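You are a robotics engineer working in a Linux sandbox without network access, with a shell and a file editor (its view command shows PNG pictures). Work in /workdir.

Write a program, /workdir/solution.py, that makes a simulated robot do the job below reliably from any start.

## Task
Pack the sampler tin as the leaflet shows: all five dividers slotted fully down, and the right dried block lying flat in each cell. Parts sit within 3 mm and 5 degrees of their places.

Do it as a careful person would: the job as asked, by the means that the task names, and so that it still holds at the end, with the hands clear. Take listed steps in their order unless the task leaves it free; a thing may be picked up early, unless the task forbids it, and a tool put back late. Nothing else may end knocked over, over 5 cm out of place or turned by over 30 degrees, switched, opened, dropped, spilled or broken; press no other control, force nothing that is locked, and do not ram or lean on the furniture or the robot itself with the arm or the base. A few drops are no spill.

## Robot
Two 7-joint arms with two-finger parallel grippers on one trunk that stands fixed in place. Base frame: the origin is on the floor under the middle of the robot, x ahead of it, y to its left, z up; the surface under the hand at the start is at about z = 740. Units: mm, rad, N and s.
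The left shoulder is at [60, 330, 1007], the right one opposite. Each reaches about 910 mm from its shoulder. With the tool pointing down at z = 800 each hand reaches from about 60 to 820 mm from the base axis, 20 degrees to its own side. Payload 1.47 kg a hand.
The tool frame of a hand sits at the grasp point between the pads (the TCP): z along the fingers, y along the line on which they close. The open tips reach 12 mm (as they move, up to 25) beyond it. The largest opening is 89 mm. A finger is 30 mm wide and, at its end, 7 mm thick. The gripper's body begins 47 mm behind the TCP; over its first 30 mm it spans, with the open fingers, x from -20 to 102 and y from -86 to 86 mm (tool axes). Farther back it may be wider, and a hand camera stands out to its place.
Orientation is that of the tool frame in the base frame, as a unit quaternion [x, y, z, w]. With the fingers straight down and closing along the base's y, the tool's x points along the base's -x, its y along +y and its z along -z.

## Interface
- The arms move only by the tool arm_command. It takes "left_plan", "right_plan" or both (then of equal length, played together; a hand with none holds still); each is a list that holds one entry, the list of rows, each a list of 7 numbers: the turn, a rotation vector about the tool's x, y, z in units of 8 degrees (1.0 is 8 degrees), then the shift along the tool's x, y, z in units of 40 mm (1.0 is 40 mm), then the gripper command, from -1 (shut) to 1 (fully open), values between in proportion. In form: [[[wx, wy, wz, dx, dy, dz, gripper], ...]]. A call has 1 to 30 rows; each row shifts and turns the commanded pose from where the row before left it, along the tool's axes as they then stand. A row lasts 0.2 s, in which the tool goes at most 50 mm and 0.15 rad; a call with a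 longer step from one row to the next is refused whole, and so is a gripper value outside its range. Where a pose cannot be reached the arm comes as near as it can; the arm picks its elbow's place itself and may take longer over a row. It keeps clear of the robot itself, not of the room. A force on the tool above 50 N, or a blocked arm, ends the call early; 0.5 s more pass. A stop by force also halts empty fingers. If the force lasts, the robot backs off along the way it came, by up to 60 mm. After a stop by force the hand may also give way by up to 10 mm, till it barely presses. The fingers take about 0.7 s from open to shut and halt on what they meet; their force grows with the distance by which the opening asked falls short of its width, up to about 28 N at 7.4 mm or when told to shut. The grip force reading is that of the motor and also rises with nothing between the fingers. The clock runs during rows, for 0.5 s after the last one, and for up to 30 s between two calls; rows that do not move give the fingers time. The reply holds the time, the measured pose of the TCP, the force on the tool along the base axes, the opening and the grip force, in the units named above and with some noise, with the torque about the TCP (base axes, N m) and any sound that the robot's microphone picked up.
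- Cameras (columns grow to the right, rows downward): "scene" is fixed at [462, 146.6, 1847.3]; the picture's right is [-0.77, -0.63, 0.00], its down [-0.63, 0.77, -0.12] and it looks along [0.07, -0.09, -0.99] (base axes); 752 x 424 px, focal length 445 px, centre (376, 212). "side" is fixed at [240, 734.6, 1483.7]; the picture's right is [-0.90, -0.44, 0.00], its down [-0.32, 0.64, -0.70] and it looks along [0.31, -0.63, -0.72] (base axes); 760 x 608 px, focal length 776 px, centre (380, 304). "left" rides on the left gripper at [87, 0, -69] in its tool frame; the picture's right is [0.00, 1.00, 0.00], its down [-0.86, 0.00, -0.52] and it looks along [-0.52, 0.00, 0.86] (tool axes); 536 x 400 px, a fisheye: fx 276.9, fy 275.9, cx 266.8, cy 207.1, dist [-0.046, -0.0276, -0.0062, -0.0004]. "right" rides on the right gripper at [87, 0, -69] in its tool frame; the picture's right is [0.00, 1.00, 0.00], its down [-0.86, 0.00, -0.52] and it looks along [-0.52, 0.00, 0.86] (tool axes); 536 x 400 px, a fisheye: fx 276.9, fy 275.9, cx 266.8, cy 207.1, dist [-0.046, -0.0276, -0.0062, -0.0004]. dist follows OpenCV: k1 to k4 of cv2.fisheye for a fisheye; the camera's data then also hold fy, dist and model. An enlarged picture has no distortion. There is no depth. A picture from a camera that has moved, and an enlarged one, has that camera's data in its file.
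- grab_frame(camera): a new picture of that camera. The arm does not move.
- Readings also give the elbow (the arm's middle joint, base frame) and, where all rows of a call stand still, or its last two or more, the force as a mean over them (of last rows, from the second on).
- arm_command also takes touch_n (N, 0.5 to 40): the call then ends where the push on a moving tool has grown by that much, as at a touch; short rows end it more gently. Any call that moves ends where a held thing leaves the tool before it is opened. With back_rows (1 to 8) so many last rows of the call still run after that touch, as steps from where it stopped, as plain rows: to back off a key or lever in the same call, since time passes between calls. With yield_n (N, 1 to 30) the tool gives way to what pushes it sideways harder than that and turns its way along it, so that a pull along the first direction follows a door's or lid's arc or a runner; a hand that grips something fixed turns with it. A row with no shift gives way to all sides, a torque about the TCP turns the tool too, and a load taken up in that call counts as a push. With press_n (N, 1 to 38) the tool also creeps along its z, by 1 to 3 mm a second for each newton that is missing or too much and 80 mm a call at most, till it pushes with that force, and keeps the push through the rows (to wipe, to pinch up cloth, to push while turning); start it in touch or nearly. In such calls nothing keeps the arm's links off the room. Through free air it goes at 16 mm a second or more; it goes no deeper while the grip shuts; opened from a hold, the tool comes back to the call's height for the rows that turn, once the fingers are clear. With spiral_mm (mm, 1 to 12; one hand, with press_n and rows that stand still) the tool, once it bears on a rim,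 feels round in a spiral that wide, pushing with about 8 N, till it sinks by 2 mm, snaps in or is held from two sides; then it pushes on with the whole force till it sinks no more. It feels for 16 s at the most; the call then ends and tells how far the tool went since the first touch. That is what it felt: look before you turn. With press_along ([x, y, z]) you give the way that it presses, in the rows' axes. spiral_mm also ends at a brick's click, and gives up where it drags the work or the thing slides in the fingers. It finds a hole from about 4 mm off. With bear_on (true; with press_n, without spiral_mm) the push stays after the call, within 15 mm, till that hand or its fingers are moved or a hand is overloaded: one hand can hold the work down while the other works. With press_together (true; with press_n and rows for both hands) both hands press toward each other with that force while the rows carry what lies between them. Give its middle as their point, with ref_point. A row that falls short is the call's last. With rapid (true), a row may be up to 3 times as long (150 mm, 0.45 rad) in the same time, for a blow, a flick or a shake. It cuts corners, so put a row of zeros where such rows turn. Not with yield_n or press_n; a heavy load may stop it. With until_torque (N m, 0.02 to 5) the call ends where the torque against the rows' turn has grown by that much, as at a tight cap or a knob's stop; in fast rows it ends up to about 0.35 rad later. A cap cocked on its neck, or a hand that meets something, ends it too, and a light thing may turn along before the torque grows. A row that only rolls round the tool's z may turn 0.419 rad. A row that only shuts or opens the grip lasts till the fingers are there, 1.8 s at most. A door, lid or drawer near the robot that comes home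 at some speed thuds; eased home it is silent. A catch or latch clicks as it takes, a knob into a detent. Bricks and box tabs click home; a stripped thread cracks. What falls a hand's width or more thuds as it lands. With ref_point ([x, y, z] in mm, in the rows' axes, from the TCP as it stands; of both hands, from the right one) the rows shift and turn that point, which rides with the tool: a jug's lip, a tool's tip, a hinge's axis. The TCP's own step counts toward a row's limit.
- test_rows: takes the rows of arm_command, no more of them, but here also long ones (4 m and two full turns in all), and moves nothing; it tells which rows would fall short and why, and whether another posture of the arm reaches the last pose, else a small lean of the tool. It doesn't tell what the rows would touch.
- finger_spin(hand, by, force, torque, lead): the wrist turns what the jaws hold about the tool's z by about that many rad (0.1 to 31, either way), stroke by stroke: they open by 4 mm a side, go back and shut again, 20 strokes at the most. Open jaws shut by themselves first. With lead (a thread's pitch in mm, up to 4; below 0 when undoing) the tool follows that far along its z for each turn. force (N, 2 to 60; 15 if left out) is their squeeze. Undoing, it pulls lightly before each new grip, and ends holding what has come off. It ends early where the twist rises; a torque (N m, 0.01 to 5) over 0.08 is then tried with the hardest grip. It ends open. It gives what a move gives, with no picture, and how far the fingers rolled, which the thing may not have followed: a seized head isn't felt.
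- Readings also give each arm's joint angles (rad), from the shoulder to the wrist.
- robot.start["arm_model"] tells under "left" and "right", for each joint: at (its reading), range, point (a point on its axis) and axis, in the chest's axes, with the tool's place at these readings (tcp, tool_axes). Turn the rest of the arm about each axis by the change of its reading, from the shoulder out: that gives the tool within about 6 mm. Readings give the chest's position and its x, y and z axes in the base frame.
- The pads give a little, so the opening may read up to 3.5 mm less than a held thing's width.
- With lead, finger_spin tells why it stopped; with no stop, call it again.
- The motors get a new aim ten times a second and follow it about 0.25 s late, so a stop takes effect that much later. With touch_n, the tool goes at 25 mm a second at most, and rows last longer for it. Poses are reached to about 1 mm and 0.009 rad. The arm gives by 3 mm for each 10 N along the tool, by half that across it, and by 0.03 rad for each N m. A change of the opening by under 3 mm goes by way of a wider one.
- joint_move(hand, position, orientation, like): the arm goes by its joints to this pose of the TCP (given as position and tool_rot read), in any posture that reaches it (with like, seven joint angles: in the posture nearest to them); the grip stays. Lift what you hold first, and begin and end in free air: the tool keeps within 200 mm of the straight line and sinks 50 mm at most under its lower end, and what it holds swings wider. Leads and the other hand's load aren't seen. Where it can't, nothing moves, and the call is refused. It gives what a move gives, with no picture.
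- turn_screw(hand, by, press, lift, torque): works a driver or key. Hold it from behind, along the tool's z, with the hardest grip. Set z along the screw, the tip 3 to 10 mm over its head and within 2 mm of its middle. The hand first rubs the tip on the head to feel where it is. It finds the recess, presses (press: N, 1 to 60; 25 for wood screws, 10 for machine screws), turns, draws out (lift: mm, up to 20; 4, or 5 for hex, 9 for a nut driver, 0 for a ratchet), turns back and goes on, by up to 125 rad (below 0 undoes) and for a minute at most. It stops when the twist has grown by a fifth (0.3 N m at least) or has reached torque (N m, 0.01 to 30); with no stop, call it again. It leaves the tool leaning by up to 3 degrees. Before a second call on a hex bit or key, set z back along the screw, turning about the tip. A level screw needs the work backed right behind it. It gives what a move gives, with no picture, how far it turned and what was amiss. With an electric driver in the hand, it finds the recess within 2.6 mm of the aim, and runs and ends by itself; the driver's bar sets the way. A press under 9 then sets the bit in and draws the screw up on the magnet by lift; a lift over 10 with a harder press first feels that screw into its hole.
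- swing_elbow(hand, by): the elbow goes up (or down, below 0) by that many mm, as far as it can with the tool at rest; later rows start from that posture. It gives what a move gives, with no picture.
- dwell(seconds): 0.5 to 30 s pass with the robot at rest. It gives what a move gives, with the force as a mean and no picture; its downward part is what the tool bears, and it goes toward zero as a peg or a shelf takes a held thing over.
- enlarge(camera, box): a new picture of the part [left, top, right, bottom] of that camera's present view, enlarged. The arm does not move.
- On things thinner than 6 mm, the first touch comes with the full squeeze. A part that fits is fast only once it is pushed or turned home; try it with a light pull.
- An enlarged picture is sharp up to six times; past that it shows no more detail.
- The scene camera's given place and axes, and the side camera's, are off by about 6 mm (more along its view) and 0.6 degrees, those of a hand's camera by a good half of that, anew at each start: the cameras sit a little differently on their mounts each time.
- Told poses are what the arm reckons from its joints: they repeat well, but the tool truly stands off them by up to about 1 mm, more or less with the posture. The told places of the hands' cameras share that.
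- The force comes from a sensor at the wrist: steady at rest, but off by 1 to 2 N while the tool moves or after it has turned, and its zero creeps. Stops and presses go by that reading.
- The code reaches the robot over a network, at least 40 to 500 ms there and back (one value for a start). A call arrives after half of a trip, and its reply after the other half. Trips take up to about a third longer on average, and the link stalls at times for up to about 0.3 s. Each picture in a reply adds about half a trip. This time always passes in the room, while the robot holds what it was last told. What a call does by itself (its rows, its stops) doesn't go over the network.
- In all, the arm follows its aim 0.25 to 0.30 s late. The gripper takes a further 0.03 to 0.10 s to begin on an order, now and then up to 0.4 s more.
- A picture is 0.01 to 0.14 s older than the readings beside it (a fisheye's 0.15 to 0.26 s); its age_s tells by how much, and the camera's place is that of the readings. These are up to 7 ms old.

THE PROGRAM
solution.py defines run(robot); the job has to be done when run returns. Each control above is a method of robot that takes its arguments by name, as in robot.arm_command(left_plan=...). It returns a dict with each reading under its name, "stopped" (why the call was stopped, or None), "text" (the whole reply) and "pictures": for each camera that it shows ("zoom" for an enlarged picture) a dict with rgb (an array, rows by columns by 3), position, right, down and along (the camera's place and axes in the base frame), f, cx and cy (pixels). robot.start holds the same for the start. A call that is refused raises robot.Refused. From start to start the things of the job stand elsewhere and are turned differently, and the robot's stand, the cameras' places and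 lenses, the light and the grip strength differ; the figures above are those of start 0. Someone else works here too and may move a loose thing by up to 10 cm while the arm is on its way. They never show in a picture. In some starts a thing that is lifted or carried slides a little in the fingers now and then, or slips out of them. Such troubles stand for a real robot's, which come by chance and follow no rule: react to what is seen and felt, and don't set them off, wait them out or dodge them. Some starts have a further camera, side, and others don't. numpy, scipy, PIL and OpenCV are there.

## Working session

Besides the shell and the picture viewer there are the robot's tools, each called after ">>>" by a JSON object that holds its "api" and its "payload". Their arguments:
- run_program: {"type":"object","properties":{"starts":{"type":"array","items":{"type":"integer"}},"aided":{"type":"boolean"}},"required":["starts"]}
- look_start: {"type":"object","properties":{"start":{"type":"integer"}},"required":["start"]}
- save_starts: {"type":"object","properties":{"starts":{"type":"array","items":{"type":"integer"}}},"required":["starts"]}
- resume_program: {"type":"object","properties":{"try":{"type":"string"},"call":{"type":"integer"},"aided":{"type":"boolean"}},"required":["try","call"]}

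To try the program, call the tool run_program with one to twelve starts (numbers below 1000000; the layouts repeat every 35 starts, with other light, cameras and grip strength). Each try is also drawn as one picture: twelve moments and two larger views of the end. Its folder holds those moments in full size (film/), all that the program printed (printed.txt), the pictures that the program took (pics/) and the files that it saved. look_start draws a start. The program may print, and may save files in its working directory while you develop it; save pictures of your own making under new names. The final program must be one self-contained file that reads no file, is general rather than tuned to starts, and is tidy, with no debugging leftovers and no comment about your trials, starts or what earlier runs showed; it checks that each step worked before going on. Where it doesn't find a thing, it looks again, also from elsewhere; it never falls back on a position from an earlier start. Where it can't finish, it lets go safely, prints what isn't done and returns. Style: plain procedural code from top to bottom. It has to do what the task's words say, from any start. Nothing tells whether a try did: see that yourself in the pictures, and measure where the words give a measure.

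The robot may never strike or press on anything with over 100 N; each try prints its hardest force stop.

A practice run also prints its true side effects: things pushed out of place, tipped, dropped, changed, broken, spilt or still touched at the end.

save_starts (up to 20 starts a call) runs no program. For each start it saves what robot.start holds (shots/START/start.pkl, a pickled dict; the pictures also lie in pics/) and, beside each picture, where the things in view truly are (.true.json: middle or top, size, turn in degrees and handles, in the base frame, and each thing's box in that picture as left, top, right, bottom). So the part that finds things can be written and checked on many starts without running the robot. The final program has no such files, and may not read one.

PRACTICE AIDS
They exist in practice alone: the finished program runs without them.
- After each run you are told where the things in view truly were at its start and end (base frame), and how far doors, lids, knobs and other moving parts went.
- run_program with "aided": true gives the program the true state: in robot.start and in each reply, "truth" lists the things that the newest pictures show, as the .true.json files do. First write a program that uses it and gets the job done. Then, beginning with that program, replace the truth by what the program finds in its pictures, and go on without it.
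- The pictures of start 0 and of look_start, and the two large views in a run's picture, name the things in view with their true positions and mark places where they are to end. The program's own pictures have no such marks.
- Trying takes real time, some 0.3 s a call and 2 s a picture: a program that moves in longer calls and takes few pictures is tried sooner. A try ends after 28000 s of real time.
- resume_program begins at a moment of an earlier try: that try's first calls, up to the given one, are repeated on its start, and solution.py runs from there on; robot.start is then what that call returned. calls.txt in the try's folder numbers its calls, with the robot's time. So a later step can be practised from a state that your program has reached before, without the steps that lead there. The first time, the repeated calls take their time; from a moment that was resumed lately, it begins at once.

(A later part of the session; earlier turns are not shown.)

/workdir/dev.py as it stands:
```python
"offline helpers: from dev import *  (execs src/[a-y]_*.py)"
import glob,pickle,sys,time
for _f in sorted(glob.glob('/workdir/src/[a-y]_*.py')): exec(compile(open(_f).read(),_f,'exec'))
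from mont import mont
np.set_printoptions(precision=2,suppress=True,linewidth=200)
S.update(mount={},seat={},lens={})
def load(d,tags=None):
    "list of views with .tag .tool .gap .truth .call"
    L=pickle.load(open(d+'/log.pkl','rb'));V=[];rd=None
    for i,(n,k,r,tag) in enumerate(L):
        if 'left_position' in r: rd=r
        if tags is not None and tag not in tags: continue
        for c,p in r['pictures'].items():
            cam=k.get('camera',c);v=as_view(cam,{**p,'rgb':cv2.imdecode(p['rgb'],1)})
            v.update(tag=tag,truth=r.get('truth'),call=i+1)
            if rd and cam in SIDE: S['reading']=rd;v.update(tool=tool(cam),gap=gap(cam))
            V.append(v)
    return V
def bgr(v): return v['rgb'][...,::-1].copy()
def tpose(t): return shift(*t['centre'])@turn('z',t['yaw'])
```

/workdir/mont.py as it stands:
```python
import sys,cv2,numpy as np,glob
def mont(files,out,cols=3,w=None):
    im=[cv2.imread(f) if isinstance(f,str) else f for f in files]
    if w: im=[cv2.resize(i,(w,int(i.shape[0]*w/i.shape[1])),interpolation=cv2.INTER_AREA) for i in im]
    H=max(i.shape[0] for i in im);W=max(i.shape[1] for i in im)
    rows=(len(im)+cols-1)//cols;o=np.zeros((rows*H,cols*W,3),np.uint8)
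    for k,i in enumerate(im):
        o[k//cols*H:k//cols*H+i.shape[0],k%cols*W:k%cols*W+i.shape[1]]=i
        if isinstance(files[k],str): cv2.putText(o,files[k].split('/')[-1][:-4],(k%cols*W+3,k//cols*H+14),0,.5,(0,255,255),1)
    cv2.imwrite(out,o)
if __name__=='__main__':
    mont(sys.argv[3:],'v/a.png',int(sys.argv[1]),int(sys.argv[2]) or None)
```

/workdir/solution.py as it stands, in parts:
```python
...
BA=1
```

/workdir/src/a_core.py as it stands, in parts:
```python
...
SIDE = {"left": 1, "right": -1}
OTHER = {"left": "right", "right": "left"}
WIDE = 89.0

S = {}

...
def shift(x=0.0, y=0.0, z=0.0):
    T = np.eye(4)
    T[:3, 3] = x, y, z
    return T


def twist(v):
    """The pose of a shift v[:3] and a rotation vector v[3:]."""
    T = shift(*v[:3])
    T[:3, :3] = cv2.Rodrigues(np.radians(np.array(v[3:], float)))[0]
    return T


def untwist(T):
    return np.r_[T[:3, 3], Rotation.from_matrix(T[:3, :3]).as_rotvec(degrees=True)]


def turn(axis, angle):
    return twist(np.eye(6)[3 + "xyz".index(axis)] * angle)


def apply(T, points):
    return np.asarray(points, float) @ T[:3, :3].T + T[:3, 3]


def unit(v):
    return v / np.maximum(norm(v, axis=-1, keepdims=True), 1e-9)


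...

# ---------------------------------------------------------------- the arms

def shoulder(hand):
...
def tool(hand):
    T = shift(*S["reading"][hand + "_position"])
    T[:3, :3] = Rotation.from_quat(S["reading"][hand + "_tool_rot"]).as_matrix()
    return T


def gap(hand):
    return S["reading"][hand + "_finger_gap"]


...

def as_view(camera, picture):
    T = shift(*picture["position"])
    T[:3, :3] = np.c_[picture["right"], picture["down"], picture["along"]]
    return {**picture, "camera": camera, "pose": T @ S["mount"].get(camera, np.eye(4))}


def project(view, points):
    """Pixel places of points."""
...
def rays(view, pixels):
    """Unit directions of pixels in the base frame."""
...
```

View /workdir/v/a.png

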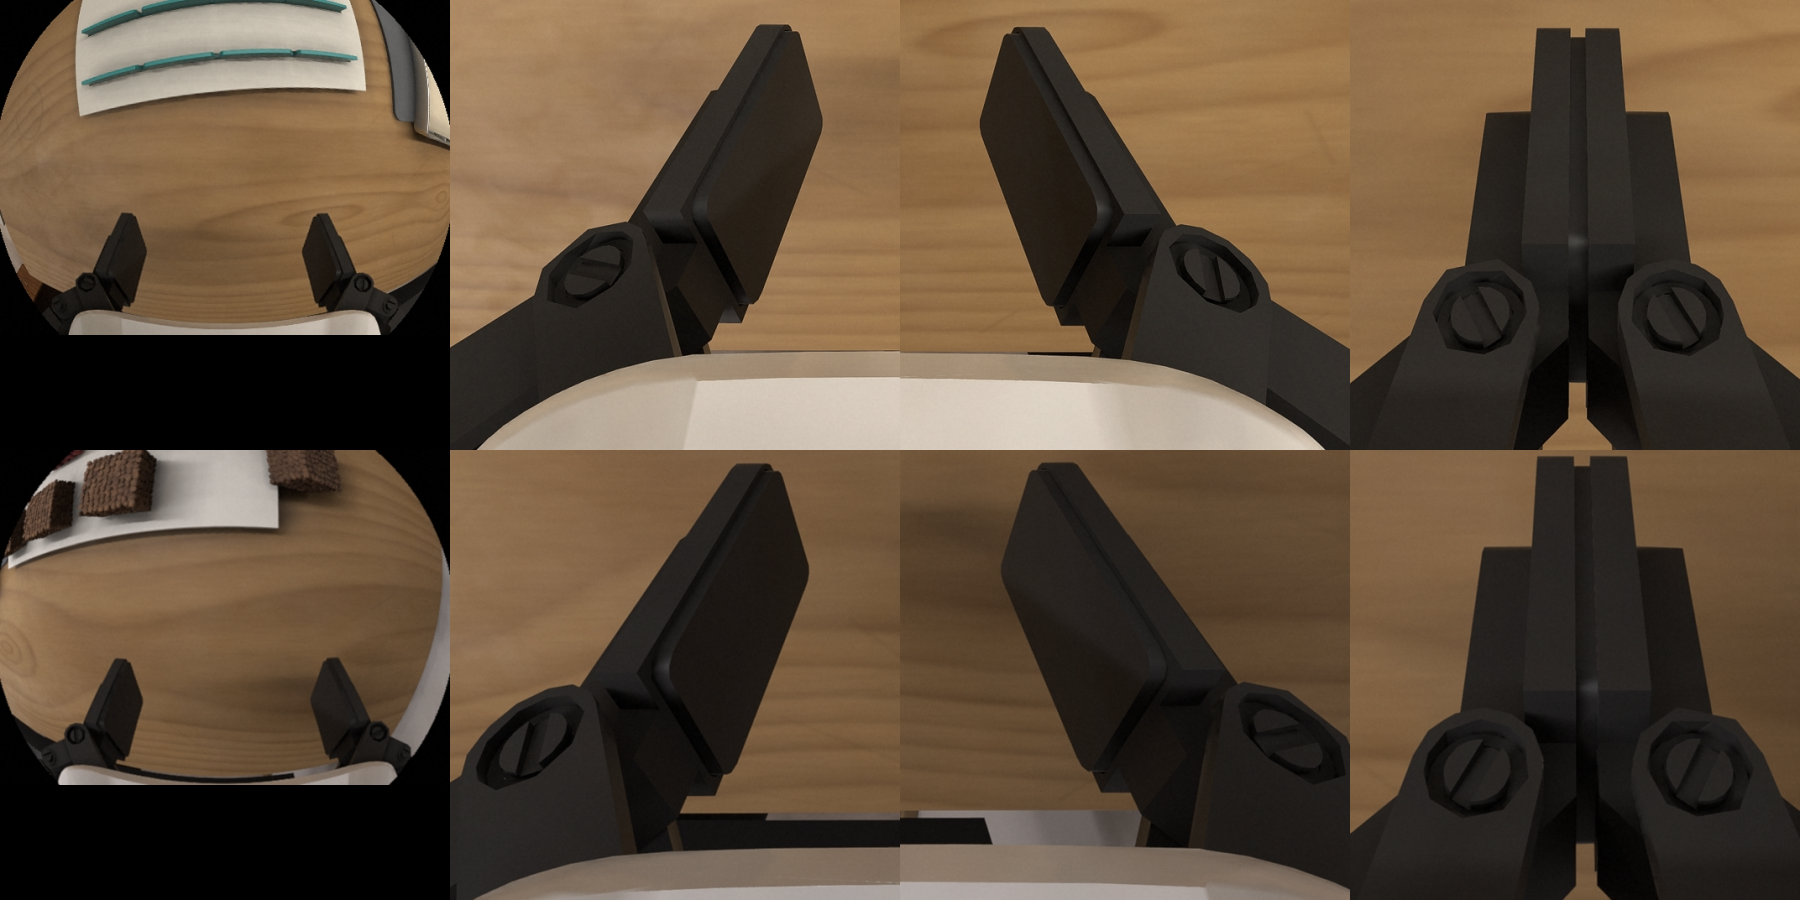

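View /workdir/start0/pics/000_side.png

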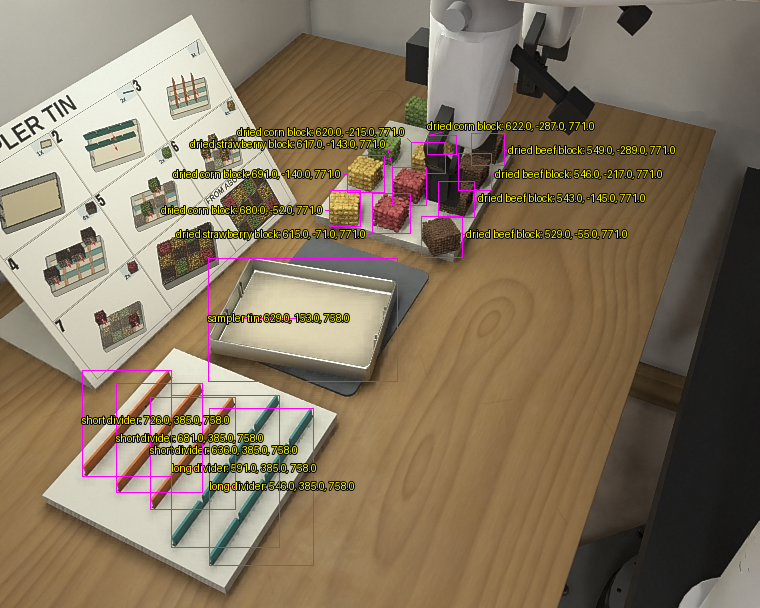

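```bash
cd /workdir && cat > t1.py <<'E'
from dev import *
B=pickle.load(open('ba.pkl','rb'))
S['mount']={h:twist(B[1,h]) for h in SIDE}
V=load('runs/009_start1',('fingers','shut'))
k=536/450
def bp(v,px,axis,val):
    T=inv(v['tool']);o=apply(T,v['pose'][:3,3]);d=rays(v,np.array(px)*k)@T[:3,:3].T
    return o+d*(val-o[axis])/d[axis]
v=V[2];print(v['gap'],V[3]['gap'])
for n,p in dict(padtipnear=(1005-900,34),padtipfar=(980-900,115),far1=(982-900,138),far2=(1046-900,299),near1=(1013-900,38),near2=(1095-900,198)).items(): print(n,bp(v,p,1,44.4))
v=V[3]
for n,p in dict(tipL=(1537-1350,29),tipR=(1619-1350,29),tipRi=(1586-1350,29)).items(): print(n,bp(v,p,2,24.5))
for n,p in dict(baseR=(1635-1350,245),baseL=(1522-1350,245)).items(): print(n,bp(v,p,0,15))
for x in (5,8,10,12):
  for n,p in dict(stepR=(1670-1350,113),stepL=(1486-1350,113),lowR=(1690-1350,265)).items(): print(n,bp(v,p,0,x))
  print('open',bp(V[2],(1089-900,91),0,x),bp(V[2],(1173-900,220),0,x))
print(bp(V[2],(1043-900,27),2,12),bp(V[2],(1017-900,27),2,12),bp(V[2],(1083-900,88),0,15))
E
python t1.py; python -c "
from dev import *
V=[]
for s in (1,2,9,14,15,17): V+=[v for v in load('runs/009_start%d'%s,('tin',))][1:3]
print([round(v['f']) for v in V])
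mont([bgr(v) for v in V],'v/a.png',4,480)
"
```

```text
88.9 0.0
padtipnear [14.04 44.4  10.62]
padtipfar [-10.53  44.4   11.29]
far1 [-13.85  44.4    7.84]
far2 [-12.11  44.4  -24.9 ]
near1 [15.94 44.4   7.45]
near2 [ 15.55  44.4  -24.5 ]
tipL [14.32 -6.04 24.5 ]
tipR [14.37  6.36 24.5 ]
tipRi [14.35  1.37 24.5 ]
baseR [ 15.     6.38 -14.23]
baseL [ 15.    -5.89 -14.29]
stepR [ 5.   13.86 16.41]
stepL [  5.   -13.46  16.27]
lowR [ 5.   13.71 -9.38]
open [ 5.   60.62  4.34] [  5.    61.23 -21.42]
stepR [ 8.   13.36 13.28]
stepL [  8.   -12.98  13.15]
lowR [  8.    13.22 -11.57]
open [ 8.   58.43  1.65] [  8.    59.02 -23.18]
stepR [10.   13.03 11.2 ]
stepL [ 10.   -12.65  11.07]
lowR [ 10.    12.89 -13.03]
open [10.   56.97 -0.15] [ 10.    57.55 -24.35]
stepR [12.   12.69  9.12]
stepL [ 12.   -12.33   8.99]
lowR [ 12.    12.56 -14.5 ]
open [12.   55.51 -1.94] [ 12.    56.07 -25.53]
[14.67 52.31 12.  ] [14.65 47.14 12.  ] [15.   52.6  -3.97]
[254, 277, 402, 277, 251, 277, 351, 277, 252, 277, 259, 277]
```

View /workdir/v/a.png

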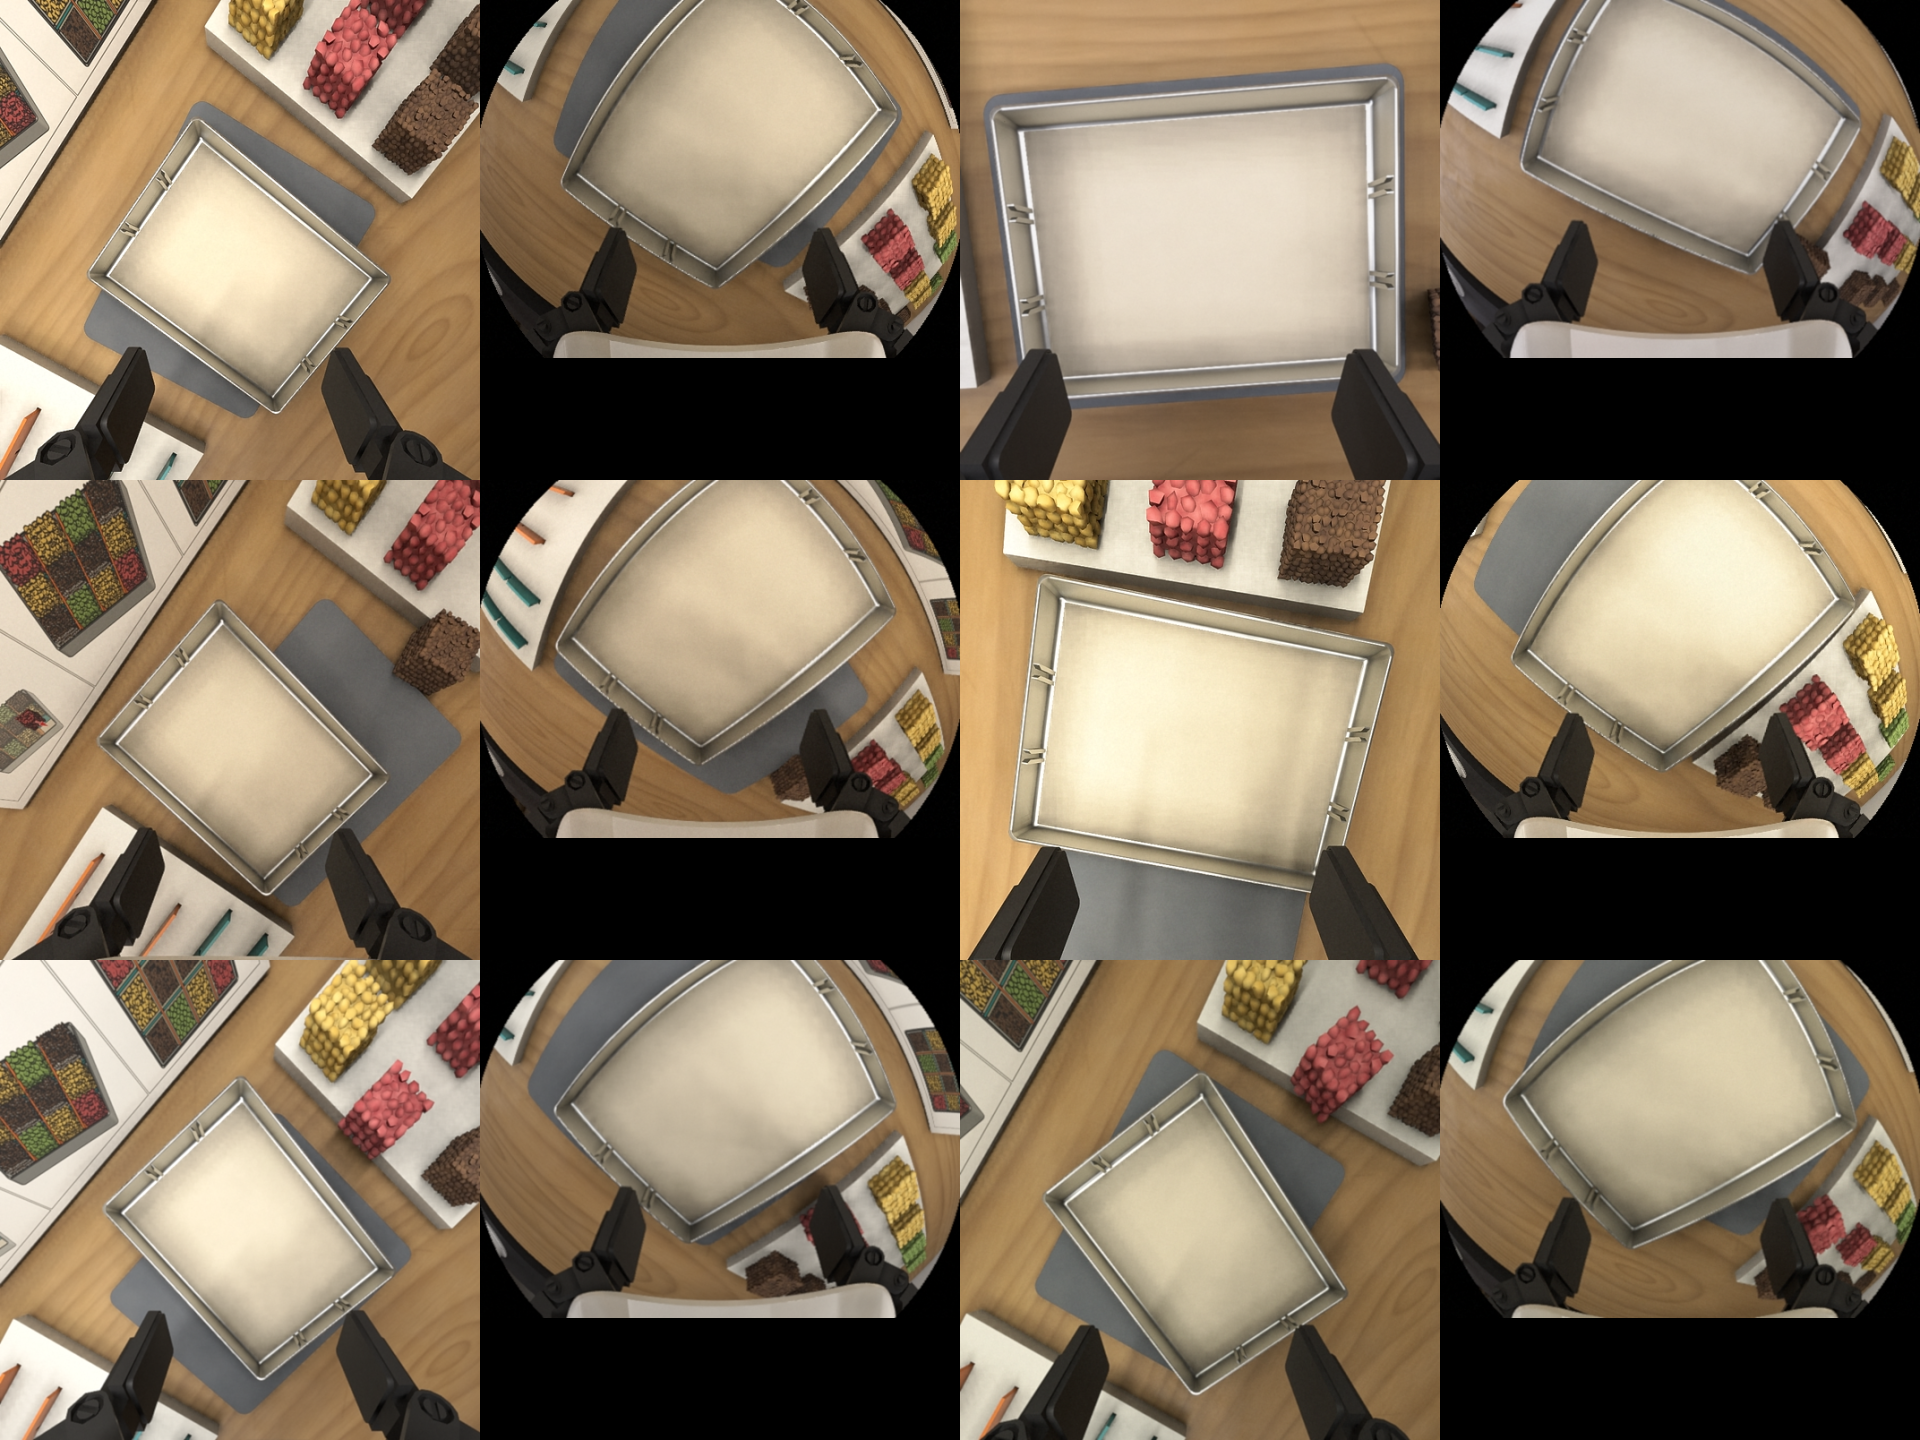

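```bash
cd /workdir && python -c "
import json,glob
for s in range(20):
    f=glob.glob('shots/%d/pics/*scene*.true.json'%s)[0];T=json.load(open(f))
    T=T['things'] if isinstance(T,dict) else T
    print(s,[(t['centre'],t['yaw'],t.get('tilt')) for t in T if 'tin' in t['name']],[(t['name'][6:10],t['centre'][2],t['tilt']) for t in T if 'block' in t['name'] and (t['centre'][2]!=771 or t['tilt'])],{t['name'] for t in T if not any(k in t['name'] for k in ('tin','block','divider'))})
"; cat > t1.py <<'E'
from dev import *
B=pickle.load(open('ba.pkl','rb'))
o=[]
for s in (14,9,2):
  S['mount']={h:twist(B[s,h]) for h in SIDE}
  V=load('runs/009_start%d'%s,('tin',))
  for v in V[1:3]:
    t=[t for t in v['truth'] if 'tin' in t['name']][0];P=tpose(t)
    X,Y=np.meshgrid(np.arange(-125,125,.4),np.arange(100,-100,-.4));uv=project(v,apply(P,np.dstack([X,Y,X*0+12]))).astype('f4')-.5
    im=cv2.remap(bgr(v),uv[...,0],uv[...,1],cv2.INTER_CUBIC)
    for x in (-103,103): im[::6,int((x+125)/.4)]=0,0,255
    for y in (-78,78): im[int((100-y)/.4),::6]=0,0,255
    o.append(im)
mont(o,'v/a.png',3)
E
python t1.py
```

```text
0 [([629.0, 153.0, 758.0], 13.0, 0)] [] set()
1 [([657.0, 58.0, 758.0], 179.0, 0)] [('beef', 763.0, 32)] set()
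2 [([605.0, -22.0, 758.0], -88.0, 0)] [('beef', 763.0, 28)] set()
3 [([604.0, 82.0, 758.0], -66.0, 0)] [] set()
4 [([645.0, 12.0, 758.0], 91.0, 0)] [('beef', 763.0, 30)] set()
5 [([607.0, 33.0, 758.0], -17.0, 0)] [] set()
6 [([584.0, 71.0, 758.0], 172.0, 0)] [] set()
7 [([539.0, 103.0, 758.0], -103.0, 0)] [] set()
8 [([656.0, -10.0, 758.0], 177.0, 0)] [] set()
9 [([668.0, 55.0, 758.0], 172.0, 0)] [('beef', 759.0, 7)] set()
10 [([609.0, 90.0, 758.0], -19.0, 0)] [] set()
11 [([587.0, 26.0, 758.0], -100.0, 0)] [] set()
12 [([672.0, 83.0, 758.0], -24.0, 0)] [] set()
13 [([616.0, 165.0, 758.0], -90.0, 0)] [] set()
14 [([616.0, 110.0, 758.0], -2.0, 0)] [] set()
15 [([652.0, 146.0, 758.0], 173.0, 0)] [('corn', 767.0, 31)] set()
16 [([646.0, -36.0, 758.0], -122.0, 0)] [] set()
17 [([661.0, 19.0, 758.0], -22.0, 0)] [('beef', 764.0, 22)] set()
18 [([579.0, 76.0, 758.0], -5.0, 0)] [('beef', 765.0, 75)] set()
19 [([695.0, 59.0, 758.0], -170.0, 0)] [] set()
```

View /workdir/v/a.png

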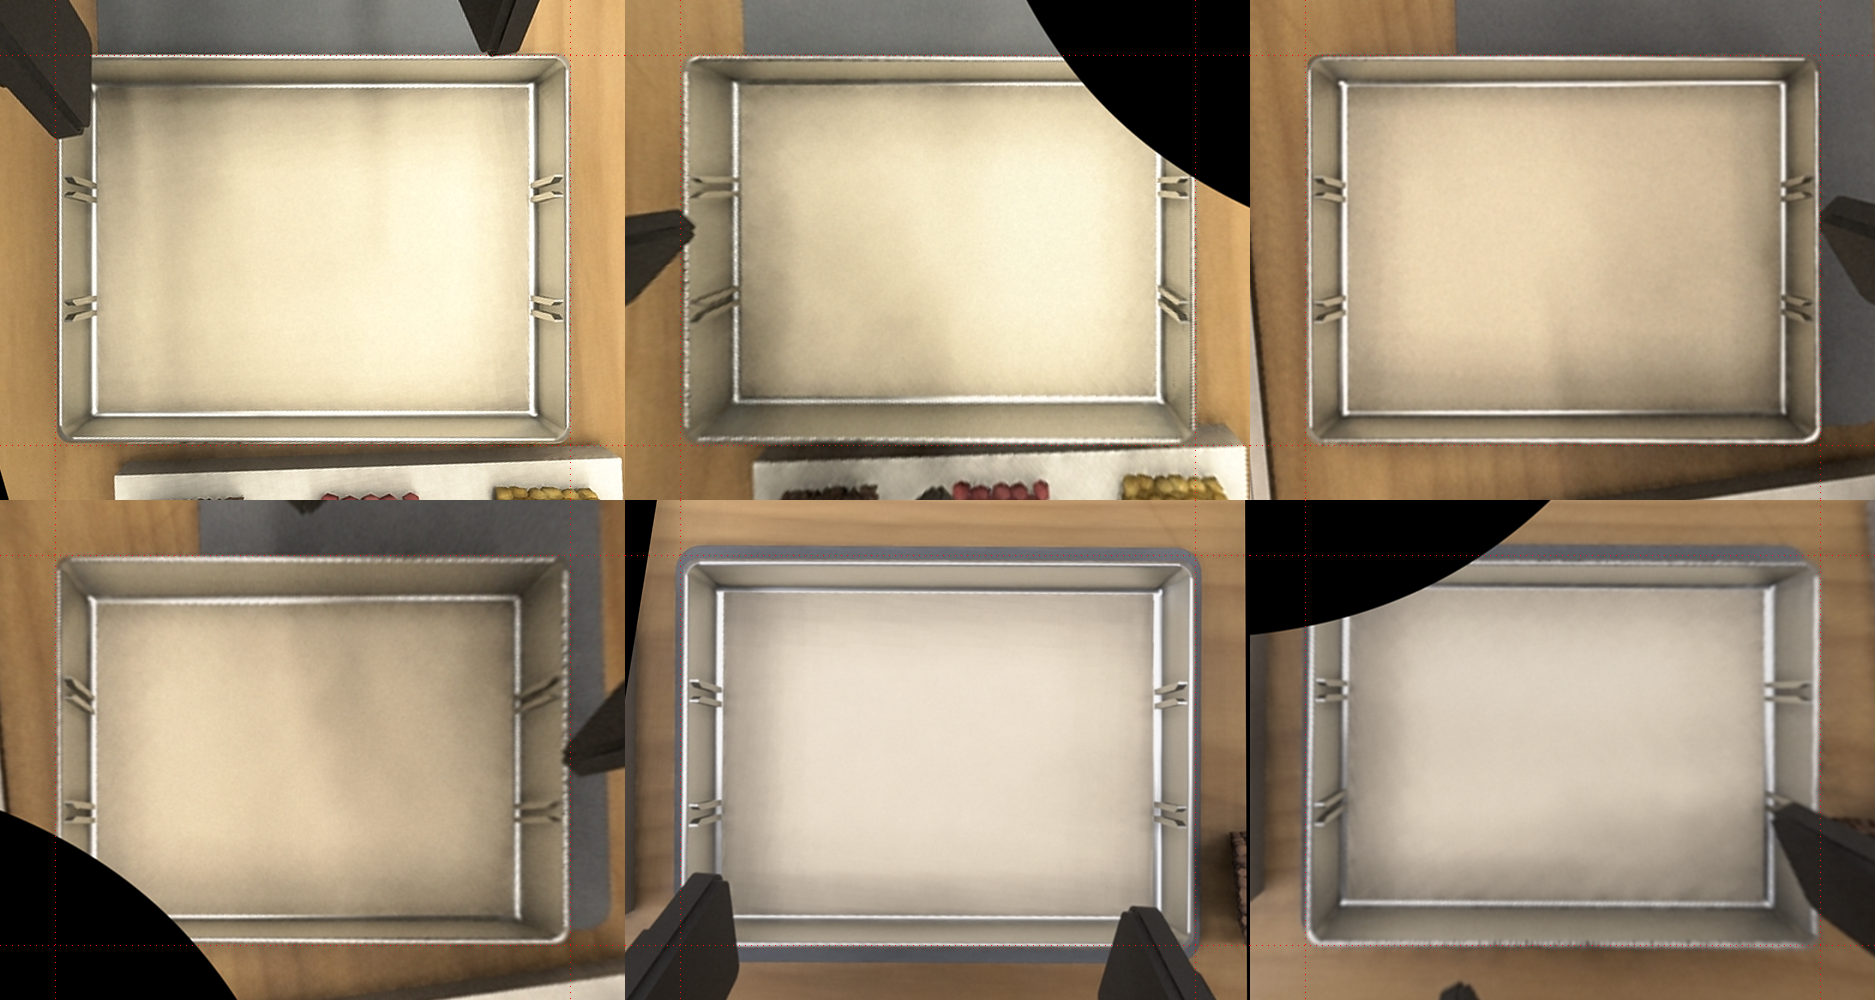

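```bash
cd /workdir && cat > src/b_fit.py <<'E'


# ---------------------------------------------------------------- fitting shapes to pictures

def corners(size):
    return np.array(list(itertools.product((-0.5, 0.5), repeat=3))) * size


def sample(view, image, points):
    """The values of an image where a grid of points appears in it; zero outside."""
    return cv2.remap(image, (project(view, points) - 0.5).astype("f4"), None, cv2.INTER_LINEAR)


def box_outline(size, eye):
    """The edges that bound a box as seen from eye: their two ends and their outward direction."""
    half, axes = np.array(size) / 2, np.eye(3)
    for along, a, b in itertools.product(range(3), (-1, 1), (-1, 1)):
        i, j = (along + 1) % 3, (along + 2) % 3
        if (a * eye[i] > half[i]) != (b * eye[j] > half[j]):
            out = a * axes[i] + b * axes[j]
            yield (out - axes[along]) * half, (out + axes[along]) * half, out


def along_edges(edges, eye, spacing):
    """Points on the edges, each with the direction across its edge and across the line of sight."""
    points, across = [], []
    for a, b, out in edges:
        count = max(1, round(norm(b - a) / spacing))
        points.append(a + (np.arange(count)[:, None] + 0.5) / count * (b - a))
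        normal = unit(np.cross(b - a, a - eye))
        across.append(np.tile(normal * np.sign(normal @ out), (count, 1)))
    return np.vstack(points), np.vstack(across)


def edge_offsets(view, image, T, points, across, reach, order, blur):
    """How far off and how strong the nearest fall (order 1) or ridge (order 2) of the image is at each point."""
    pitch = blur / 3
    steps = np.arange(-round(reach / pitch) - 9, round(reach / pitch) + 10) * pitch
    lines = apply(T, points[:, None] + across[:, None] * steps[:, None])
    profile = sample(view, image, lines)
    strength = -ndimage.gaussian_filter1d(profile, 3, order=order) * 2.5 * 3 ** order
    seen = ndimage.minimum_filter1d(sample(view, view["clear"], lines), 13) > 0
    peak = seen & (strength == ndimage.maximum_filter1d(strength, 3)) & (abs(steps) <= reach)
    k, i = np.argmax(np.maximum(strength, 0) * peak * (1 - 0.5 * (steps / reach) ** 2), axis=1), np.arange(len(points))
    before, best, after = strength[i, k - 1], strength[i, k], strength[i, k + 1]
    offset = steps[k] + pitch * (after - before) / (4 * best - 2 * before - 2 * after + 1e-9)
    return np.where(k > 0, offset, 0), np.where(k > 0, best, 0), seen[:, len(steps) // 2]


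def fit_edges(pictures, T, spread, edges, reaches, enough, order=1, blur=0.5, spacing=2.0):
    """Move a pose, by about spread, till its edges lie on those of the (view, image) pairs.

    Returns the pose and the share of the visible outline that was found with at least half of enough contrast.
    """
    start, share = T, 0.0
    for reach in reaches:
        found = []
        for view, image in pictures:
            eye = apply(inv(T), view["pose"][:3, 3])
            points, across = along_edges(edges(eye), eye, spacing)
            slope = np.c_[across, np.radians(np.cross(points, across))]
            found.append((slope, *edge_offsets(view, image, T, points, across, reach, order, blur)))
        slope, offset, strength, seen = (np.concatenate(column) for column in zip(*found))
        stiffness, change = np.diag(1 / np.square(spread)), np.zeros(6)
        for tolerance in np.geomspace(reach, max(reach / 6, blur / 2), 8):
            miss = offset - slope @ change
            weight = np.minimum(strength / enough, 1) ** 2 / (1 + (miss / tolerance) ** 2) / (2 * blur) ** 2
            change = np.linalg.solve((slope.T * weight) @ slope + stiffness,
                                     (slope.T * weight) @ offset - stiffness @ untwist(inv(start) @ T))
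        T = T @ twist(change)
        share = np.sum((strength > enough / 2) & (abs(miss) < 2 * blur)) / max(seen.sum(), 0.25 * len(seen))
    return T, share
E
cat > t2.py <<'E'
from dev import *
B=pickle.load(open('ba.pkl','rb'))
# segments for the +y open finger: ends (x, y beyond the pad face, z), outward
SEG=np.array([[[11,0,11],[-10,0,11],[0,-1,1]],
 [[-14,0,6],[-14,0,-22],[-1,-1,0]],
 [[14.5,2.6,12],[14.5,5.8,12],[1,0,1]],
 [[14.7,6.8,11],[14.7,6.8,-2],[1,1,0]],
 [[8,14,-1],[8,14,-20],[1,1,0]]],float)
def fe(seg,g): return [(s+[[0,g/2,0],[0,g/2,0],[0,0,0]])*[1,k,1] for s in seg for k in (-1,1)]
D=[]
for s in (1,2,9,14,15,17):
  V=load('runs/009_start%d'%s,('fingers',))
  for h in SIDE:
    W=[v for v in V if v['camera']==h]
    for v in W: v['clear']=np.ones(v['rgb'].shape[:2],'u1');v['im']=-v['rgb'][...,0].astype('f4')
    D.append((s,h,W))
def cal(W,seg,x0=np.zeros(6),sp=[3,3,3,.25,.25,.25]):
    C=W[0]['pose'];K=inv(C)@W[0]['tool']
    E=[(apply(K,a),apply(K,b),K[:3,:3]@o) for a,b,o in fe(seg,88.9)]
    T,sh=fit_edges([(v,v['im']) for v in W],C@inv(twist(x0)),sp,lambda e:E,(12,8,5,3,2,1,1),40,blur=.4,spacing=.7)
    return untwist(inv(T)@C),sh
for it in range(6):
  R=[]
  for s,h,W in D:
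    x,sh=cal(W[1:],SEG) if it>9 else (B[s,h],0)
    r=[]
    for i,e in enumerate(fe(SEG,88.9)):
        v=dict(W[1+i%2]);v['pose']=v['pose']@twist(x);eye=apply(inv(v['tool']),v['pose'][:3,3])
        p,a=along_edges([e],eye,norm(e[0]-e[1])/8);o,st,_=edge_offsets(v,v['im'],v['tool'],p,a,3,1,.3)
        r.append(np.polyval(np.polyfit((np.arange(8)+.5)/8,o,1),[0,1])[:,None]*a[0]*[1,(-1,1)[i%2],1])
    R.append(np.array(r).reshape(-1,2,2,3).mean(1))
  SEG[:,:2]+=np.median(R,0)
print(SEG[:,:2].reshape(-1,6))
E=[]
for s,h,W in D:
    x,sh=cal(W[1:],SEG);x2,sh2=cal(W[:1],SEG)
    K=inv(W[0]['pose'])@W[0]['tool'];f=lambda x:apply(inv(K)@twist(x)@K,[0,0,10])
    print(s,h,x,round(sh,2),'fish-zoom',f(x2)-f(x),round(sh2,2),'vs BA',f(x)-f(B[s,h]))
E
python t2.py
```

```text
[[ 11.    -0.1   11.06 -10.    -0.08  11.05]
 [-14.12  -0.29   6.   -14.12  -0.3  -22.  ]
 [ 14.27   2.6   11.79  14.27   5.8   11.79]
 [ 15.12   7.42  11.    15.16   7.46  -2.  ]
 [  7.86  13.79  -1.     7.91  13.86 -20.  ]]
1 left [-0.05  0.44 -0.86  0.01 -0.03 -0.11] 1.0 fish-zoom [-0.07  0.06  0.06] 1.0 vs BA [-0.63 -0.17  0.09]
1 right [-1.43  4.03  7.39 -0.02  0.    0.12] 1.0 fish-zoom [-0.07  0.06  0.09] 1.0 vs BA [-0.07 -0.21 -0.25]
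2 left [-1.19  3.   -2.59 -0.01 -0.01  0.01] 1.0 fish-zoom [-0.06  0.04  0.17] 1.0 vs BA [ 0.16 -0.84 -0.04]
2 right [-0.66  1.51  3.06  0.02  0.05  0.26] 1.0 fish-zoom [-0.07  0.06  0.11] 1.0 vs BA [-0.25 -0.65 -0.63]
9 left [ 0.34 -0.97 -4.79 -0.02 -0.1  -0.19] 1.0 fish-zoom [ 0.03  0.09 -0.  ] 1.0 vs BA [-0.1  -0.36  0.09]
9 right [-0.48 -2.09  2.86  0.07 -0.09 -0.21] 1.0 fish-zoom [-0.09  0.06  0.11] 1.0 vs BA [ 0.03 -0.53 -0.69]
14 left [ 0.9  -2.2  -0.87  0.04  0.07  0.13] 1.0 fish-zoom [-0.08  0.05  0.06] 1.0 vs BA [-0.17 -0.72  0.12]
14 right [ 1.83 -0.88 -1.7  -0.01 -0.01 -0.18] 1.0 fish-zoom [-0.09  0.07  0.04] 1.0 vs BA [-0.16 -0.05 -0.45]
15 left [-4.7   0.36 -3.28 -0.02 -0.04  0.13] 1.0 fish-zoom [-0.11  0.05  0.16] 1.0 vs BA [ 0.08 -0.01  0.25]
15 right [-4.11  2.    3.02 -0.01 -0.11 -0.08] 1.0 fish-zoom [-0.1   0.06  0.16] 0.96 vs BA [ 0.47 -0.38  0.13]
17 left [ 1.37 -3.82  2.8   0.1   0.05  0.06] 1.0 fish-zoom [-0.04  0.03  0.16] 1.0 vs BA [ 0.4  -0.72  0.58]
17 right [-0.53 -2.49  2.24  0.05  0.01  0.07] 1.0 fish-zoom [-0.07  0.06  0.13] 1.0 vs BA [ 0.77 -0.08 -0.45]
```

```bash
cd /workdir && python - <<'E'
s=open('src/a_core.py').read()
s=s.replace('''# ---------------------------------------------------------------- the arms
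''','''def corners(size):
    return np.array(list(itertools.product((-0.5, 0.5), repeat=3))) * size


def grid(*axes):
    return np.stack(np.meshgrid(*axes, indexing="ij"), -1).squeeze()


def crosses(T, size, eye, directions):
    """Which rays from eye meet a box."""
    start, way = apply(inv(T), eye), directions @ T[:3, :3] + 1e-12
    a, b = (-np.array(size) / 2 - start) / way, (np.array(size) / 2 - start) / way
    return np.maximum(np.minimum(a, b).max(-1), 0) < np.maximum(a, b).min(-1)


# ---------------------------------------------------------------- the arms

def tip_length(opening):
    """How far the fingertips reach beyond the TCP; they swing forward as they close."""
    return np.sqrt(55 ** 2 - (35.5 - (WIDE - opening) / 2) ** 2) - 30


def gripper_boxes(opening):
    """The fingers, their backs, their links and the body as (pose, size) in the tool frame."""
    y, z = opening / 2, tip_length(opening)
    parts = [((0, y + 3.5, z - 20), (31, 7, 40)), ((0, y + 10, z - 27), (18, 8, 30)),
             ((0, y + 14, z - 56), (34, 26, 36)), ((0, y / 2 + 38, z - 70), (30, 50, 40))]
    return [(shift(*np.multiply(place, (1, side, 1))), np.array(size)) for place, size in parts for side in (1, -1)] + [
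        (shift(z=-112), np.array([76, 110, 90]))]

''')
s=s.replace('''    return {**picture, "camera": camera, "pose": T @ S["mount"].get(camera, np.eye(4))}
''','''    view = {**picture, "pose": T @ S["mount"].get(camera, np.eye(4))}
    height, width = picture["rgb"].shape[:2]
    ways = rays(view, grid(np.arange(2, height, 4), np.arange(2, width, 4))[..., ::-1])
    clear = ways @ T[:3, 2] > np.cos(FIELD)
    if camera in SIDE:
        for pose, size in gripper_boxes(gap(camera)):
            clear &= ~crosses(tool(camera) @ pose, size + 2, view["pose"][:3, 3], ways)
    view["clear"] = cv2.resize(clear.astype("u1"), (width, height), interpolation=cv2.INTER_NEAREST)
    return view
''')
s=s.replace('''def as_view(camera, picture):
''','''def as_view(camera, picture):
    """A picture with its camera's pose, and a mask of the pixels that show the room."""
''').replace('WIDE = 89.0\n','WIDE = 89.0\nFIELD = 1.03\n')
open('src/a_core.py','w').write(s)
s=open('src/b_fit.py').read()
s=s.replace('''def corners(size):
    return np.array(list(itertools.product((-0.5, 0.5), repeat=3))) * size


''','')
s+='''

def fit_mount(view, T):
    """How the camera sits off its told place, from the outline of the open fingers of the tool at T."""
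    finger = np.array([[[11, 44.35, 11.05], [-10, 44.35, 11.05], [0, -1, 1]],
                       [[-14.1, 44.15, 6], [-14.1, 44.15, -22], [-1, -1, 0]],
                       [[14.3, 47, 11.8], [14.3, 50.3, 11.8], [1, 0, 1]],
                       [[15.1, 51.9, 11], [15.1, 51.9, -2], [1, 1, 0]],
                       [[7.9, 58.25, -1], [7.9, 58.3, -20], [1, 1, 0]]])
    K = inv(view["pose"]) @ T
    edges = [(apply(K, a), apply(K, b), K[:3, :3] @ out) for a, b, out in np.r_[finger, finger * [1, -1, 1]]]
    darkness = -view["rgb"].max(-1).astype("f4")
    seen, share = fit_edges([(view, darkness)], view["pose"], [3, 3, 3, 0.25, 0.25, 0.25], lambda eye: edges,
                            (12, 8, 5, 3, 2, 1, 1), 40, blur=0.4, spacing=0.7)
    return inv(seen) @ view["pose"], share
'''
open('src/b_fit.py','w').write(s)
E
cat > dev.py <<'E'
"offline helpers: from dev import *  (execs src/[a-y]_*.py)"
import glob,pickle,sys,time
for _f in sorted(glob.glob('/workdir/src/[a-y]_*.py')): exec(compile(open(_f).read(),_f,'exec'))
from mont import mont
np.set_printoptions(precision=2,suppress=True,linewidth=200)
S.update(mount={},seat={},lens={})
def load(d,tags=None,calls=None):
    "list of views with .tag .tool .gap .truth .call; mounts from the finger pictures"
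    L=pickle.load(open(d+'/log.pkl','rb'));V=[];S['mount']={}
    for i,(n,k,r,tag) in enumerate(L):
        if 'left_position' in r: S['reading']=r
        for c,p in r['pictures'].items():
            cam=k.get('camera',c);mk=lambda:as_view(cam,{**p,'rgb':cv2.imdecode(p['rgb'],1)})
            if tag in('fingers','calibrate') and cam not in S['mount']: S['mount'][cam]=fit_mount(mk(),tool(cam))[0]
            if tags is not None and tag not in tags or calls is not None and i+1 not in calls: continue
            v=mk();v.update(tag=tag,truth=r.get('truth'),call=i+1,camera=cam)
            if cam in SIDE: v.update(tool=tool(cam),gap=gap(cam))
            V.append(v)
    return V
def bgr(v): return v['rgb'][...,::-1].copy()
def tpose(t): return shift(*t['centre'])@turn('z',t['yaw'])
def drawbox(im,v,T,size,col=(0,0,255)):
    C=corners(size)
    for a,b in itertools.combinations(C,2):
        if (a!=b).sum()==1: cv2.polylines(im,[np.int32((project(v,apply(T,np.linspace(a,b,12)))-.5)*16)],False,col,1,cv2.LINE_AA,4)
    return im
E
cat > t1.py <<'E'
from dev import *
def rect(a,b,z): return [(np.array(p,float),np.array(q,float),np.array(o,float)) for s in (1,-1) for p,q,o in (([s*a,6-b,z],[s*a,b-6,z],[s,0,0]),([6-a,s*b,z],[a-6,s*b,z],[0,s,0]))]
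par=np.array([[101.2,76.2,12],[99,74,-8]])
D=[(s,h,[v for v in V if v['camera']==h]) for s in (1,2,9,14,15,17) for V in [load('runs/009_start%d'%s,('tin',))] for h in SIDE]
for it in range(3):
  A=[[],[]]
  for s,h,W in D:
    P=tpose([t for t in W[0]['truth'] if 'tin' in t['name']][0]);E=rect(*par[0])+rect(*par[1])
    pic=[(v,v['rgb'][...,2].astype('f4')) for v in W]
    T,sh=fit_edges(pic,P,[9,9,3,1,1,9],lambda e:E,(4,2,1.5),30,2,.7)
    if it==2: print(s,h,untwist(inv(P)@T),round(sh,2),*[untwist(inv(T)@fit_edges([p],P,[9,9,2,.1,.1,9],lambda e:E[:4],(4,2,1.5),30,2,.7)[0])[[0,1,2,5]].round(1) for p in pic],'tool',(T-P)[:3,3]@W[0]['tool'][:3,:3])
    for k in (0,1):
      for v,im in pic:
        eye=apply(inv(T),v['pose'][:3,3]);p,a=along_edges(rect(*par[k]),eye,3);o,st,_=edge_offsets(v,im,T,p,a,2.5,2,.7)
        A[k].append(np.c_[a*np.c_[np.sign(p[:,:2]),np.ones(len(p))],o][st>25])
  for k in (0,1):
    M=np.vstack(A[k]);r=least_squares(lambda x:M[:,:3]@x-M[:,3],np.zeros(3),loss='cauchy',f_scale=.3);par[k]+=r.x;print(par[k],np.median(abs(r.fun)))
mont([bgr(v)//2+bgr(v)//2*v['clear'][...,None]+(1-v['clear'][...,None])*np.uint8([80,0,0]) for s,h,W in D[:3] for v in W[:2]],'v/a.png',3)
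E
python t1.py
```

```text
[100.72  75.99  12.98] 0.28644187000501764
[96.2  71.58 -5.57] 0.614786968532796
[100.8   76.06  13.13] 0.23383068348800634
[95.66 71.45 -5.65] 0.3778264110292543
1 left [ 0.32 -0.13 -1.16  0.19  0.07 -0.58] 0.95 [-0.3 -0.1  0.1 -0.1] [-0.  -0.1  0.  -0.1] [-0.7  0.5 -0.2 -0.2] [-0.6 -0.9 -0.1  0. ] tool [-0.75  0.17  0.94]
1 right [ 0.83 -0.11 -0.26  0.22 -0.24 -0.24] 0.97 [-0.1 -0.2  0.  -0.1] [ 0.1  0.   0.1 -0.1] [-0.2 -0.2 -0.  -0.2] [-0.3 -0.3 -0.3 -0. ] tool [-0.86 -0.16 -0.1 ]
2 left [-1.76  0.97 -2.22 -0.94 -0.06 -0.38] 0.74 [ 0.   0.1 -0.1  0. ] [ 0.1 -0.2 -0.1  0. ] [-0.6 -1.4 -0.8 -0.1] [ 3.6 -2.1 -1.   0.1] tool [-0.15 -1.82  2.37]
2 right [-2.46  0.06  2.08  0.14 -0.19  0.06] 0.83 [ 0.1  0.2  0.  -0. ] [ 0.3 -0.1  0.1 -0. ] [-0.2  0.3 -0.  -0.1] [ 2.3  1.9 -0.6  0. ] tool [ 0.82 -2.47 -1.91]
9 left [ 2.3   0.73 -3.61  1.3  -0.45 -0.03] 0.63 [ 0.2  0.2 -0.2 -0.2] [ 0.5  0.3 -0.3 -0.2] [-2.7  2.6 -0.2 -0.3] [-1.  -4.   0.2  0.2] tool [-2.45  2.16  2.86]
9 right [ 2.67  1.39  3.01 -0.09 -0.06 -0.28] 0.88 [-0.1 -0.2 -0.2 -0. ] [ 0.1  0.1 -0.1 -0. ] [-2.5 -0.   0.2 -0.1] [-1.  -1.4 -0.5  0.1] tool [-1.38  0.88 -3.93]
14 left [ 0.68  2.69 -0.14 -0.29  0.5   0.17] 0.81 [-0.1  0.1 -0.4 -0.2] [-0.2  0.4 -0.4 -0.2] [-1.4 -3.1 -0.2 -0.3] [ 1.  -0.1  0.4 -0. ] tool [-2.35 -1.17 -0.89]
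14 right [-0.36  0.18 -0.61 -0.27 -0.17 -0.27] 0.98 [ 0.6  0.3 -0.2 -0.2] [ 0.4  0.  -0.1 -0.1] [ 0.7 -0.3 -0.4 -0.3] [-0.9  0.5 -0.3  0. ] tool [-0.54 -0.24  0.43]
15 left [ 0.48  0.7  -1.06  0.15 -0.36  0.51] 0.95 [-0.  -0.1  0.2 -0.1] [ 0.2 -0.   0.2 -0.1] [-0.2 -0.2 -0.4 -0.1] [ 0.4 -0.1  0.   0.1] tool [-0.35  0.85  1.01]
15 right [-0.33  0.74 -0.37  0.21 -0.15  0.44] 0.98 [-0.1 -0.1  0.3 -0.1] [ 0.   0.1  0.3 -0.1] [-0.1 -0.3 -0.2 -0.2] [ 0.1 -0.  -0.4 -0.2] tool [-0.04  0.8   0.38]
17 left [-3.33  2.25  3.09 -0.17  0.36  0.24] 0.69 [-0.   0.2 -0.  -0.1] [-0.2  0.1 -0.1 -0.1] [ 1.4 -4.   0.6 -0. ] [ 3.3 -0.2  0.5 -0. ] tool [-2.42  0.06 -4.45]
17 right [-2.82 -0.74  1.44 -0.02 -0.09  0.11] 0.94 [ 0.1  0.1  0.2 -0.1] [ 0.  -0.2  0.1 -0. ] [ 1.9  0.4  0.5 -0. ] [ 0.4  1.4 -0.   0. ] tool [-2.05 -0.38 -2.49]
[100.74  76.    13.32] 0.23536989337868616
[95.66 71.49 -5.78] 0.30516135967845437
```

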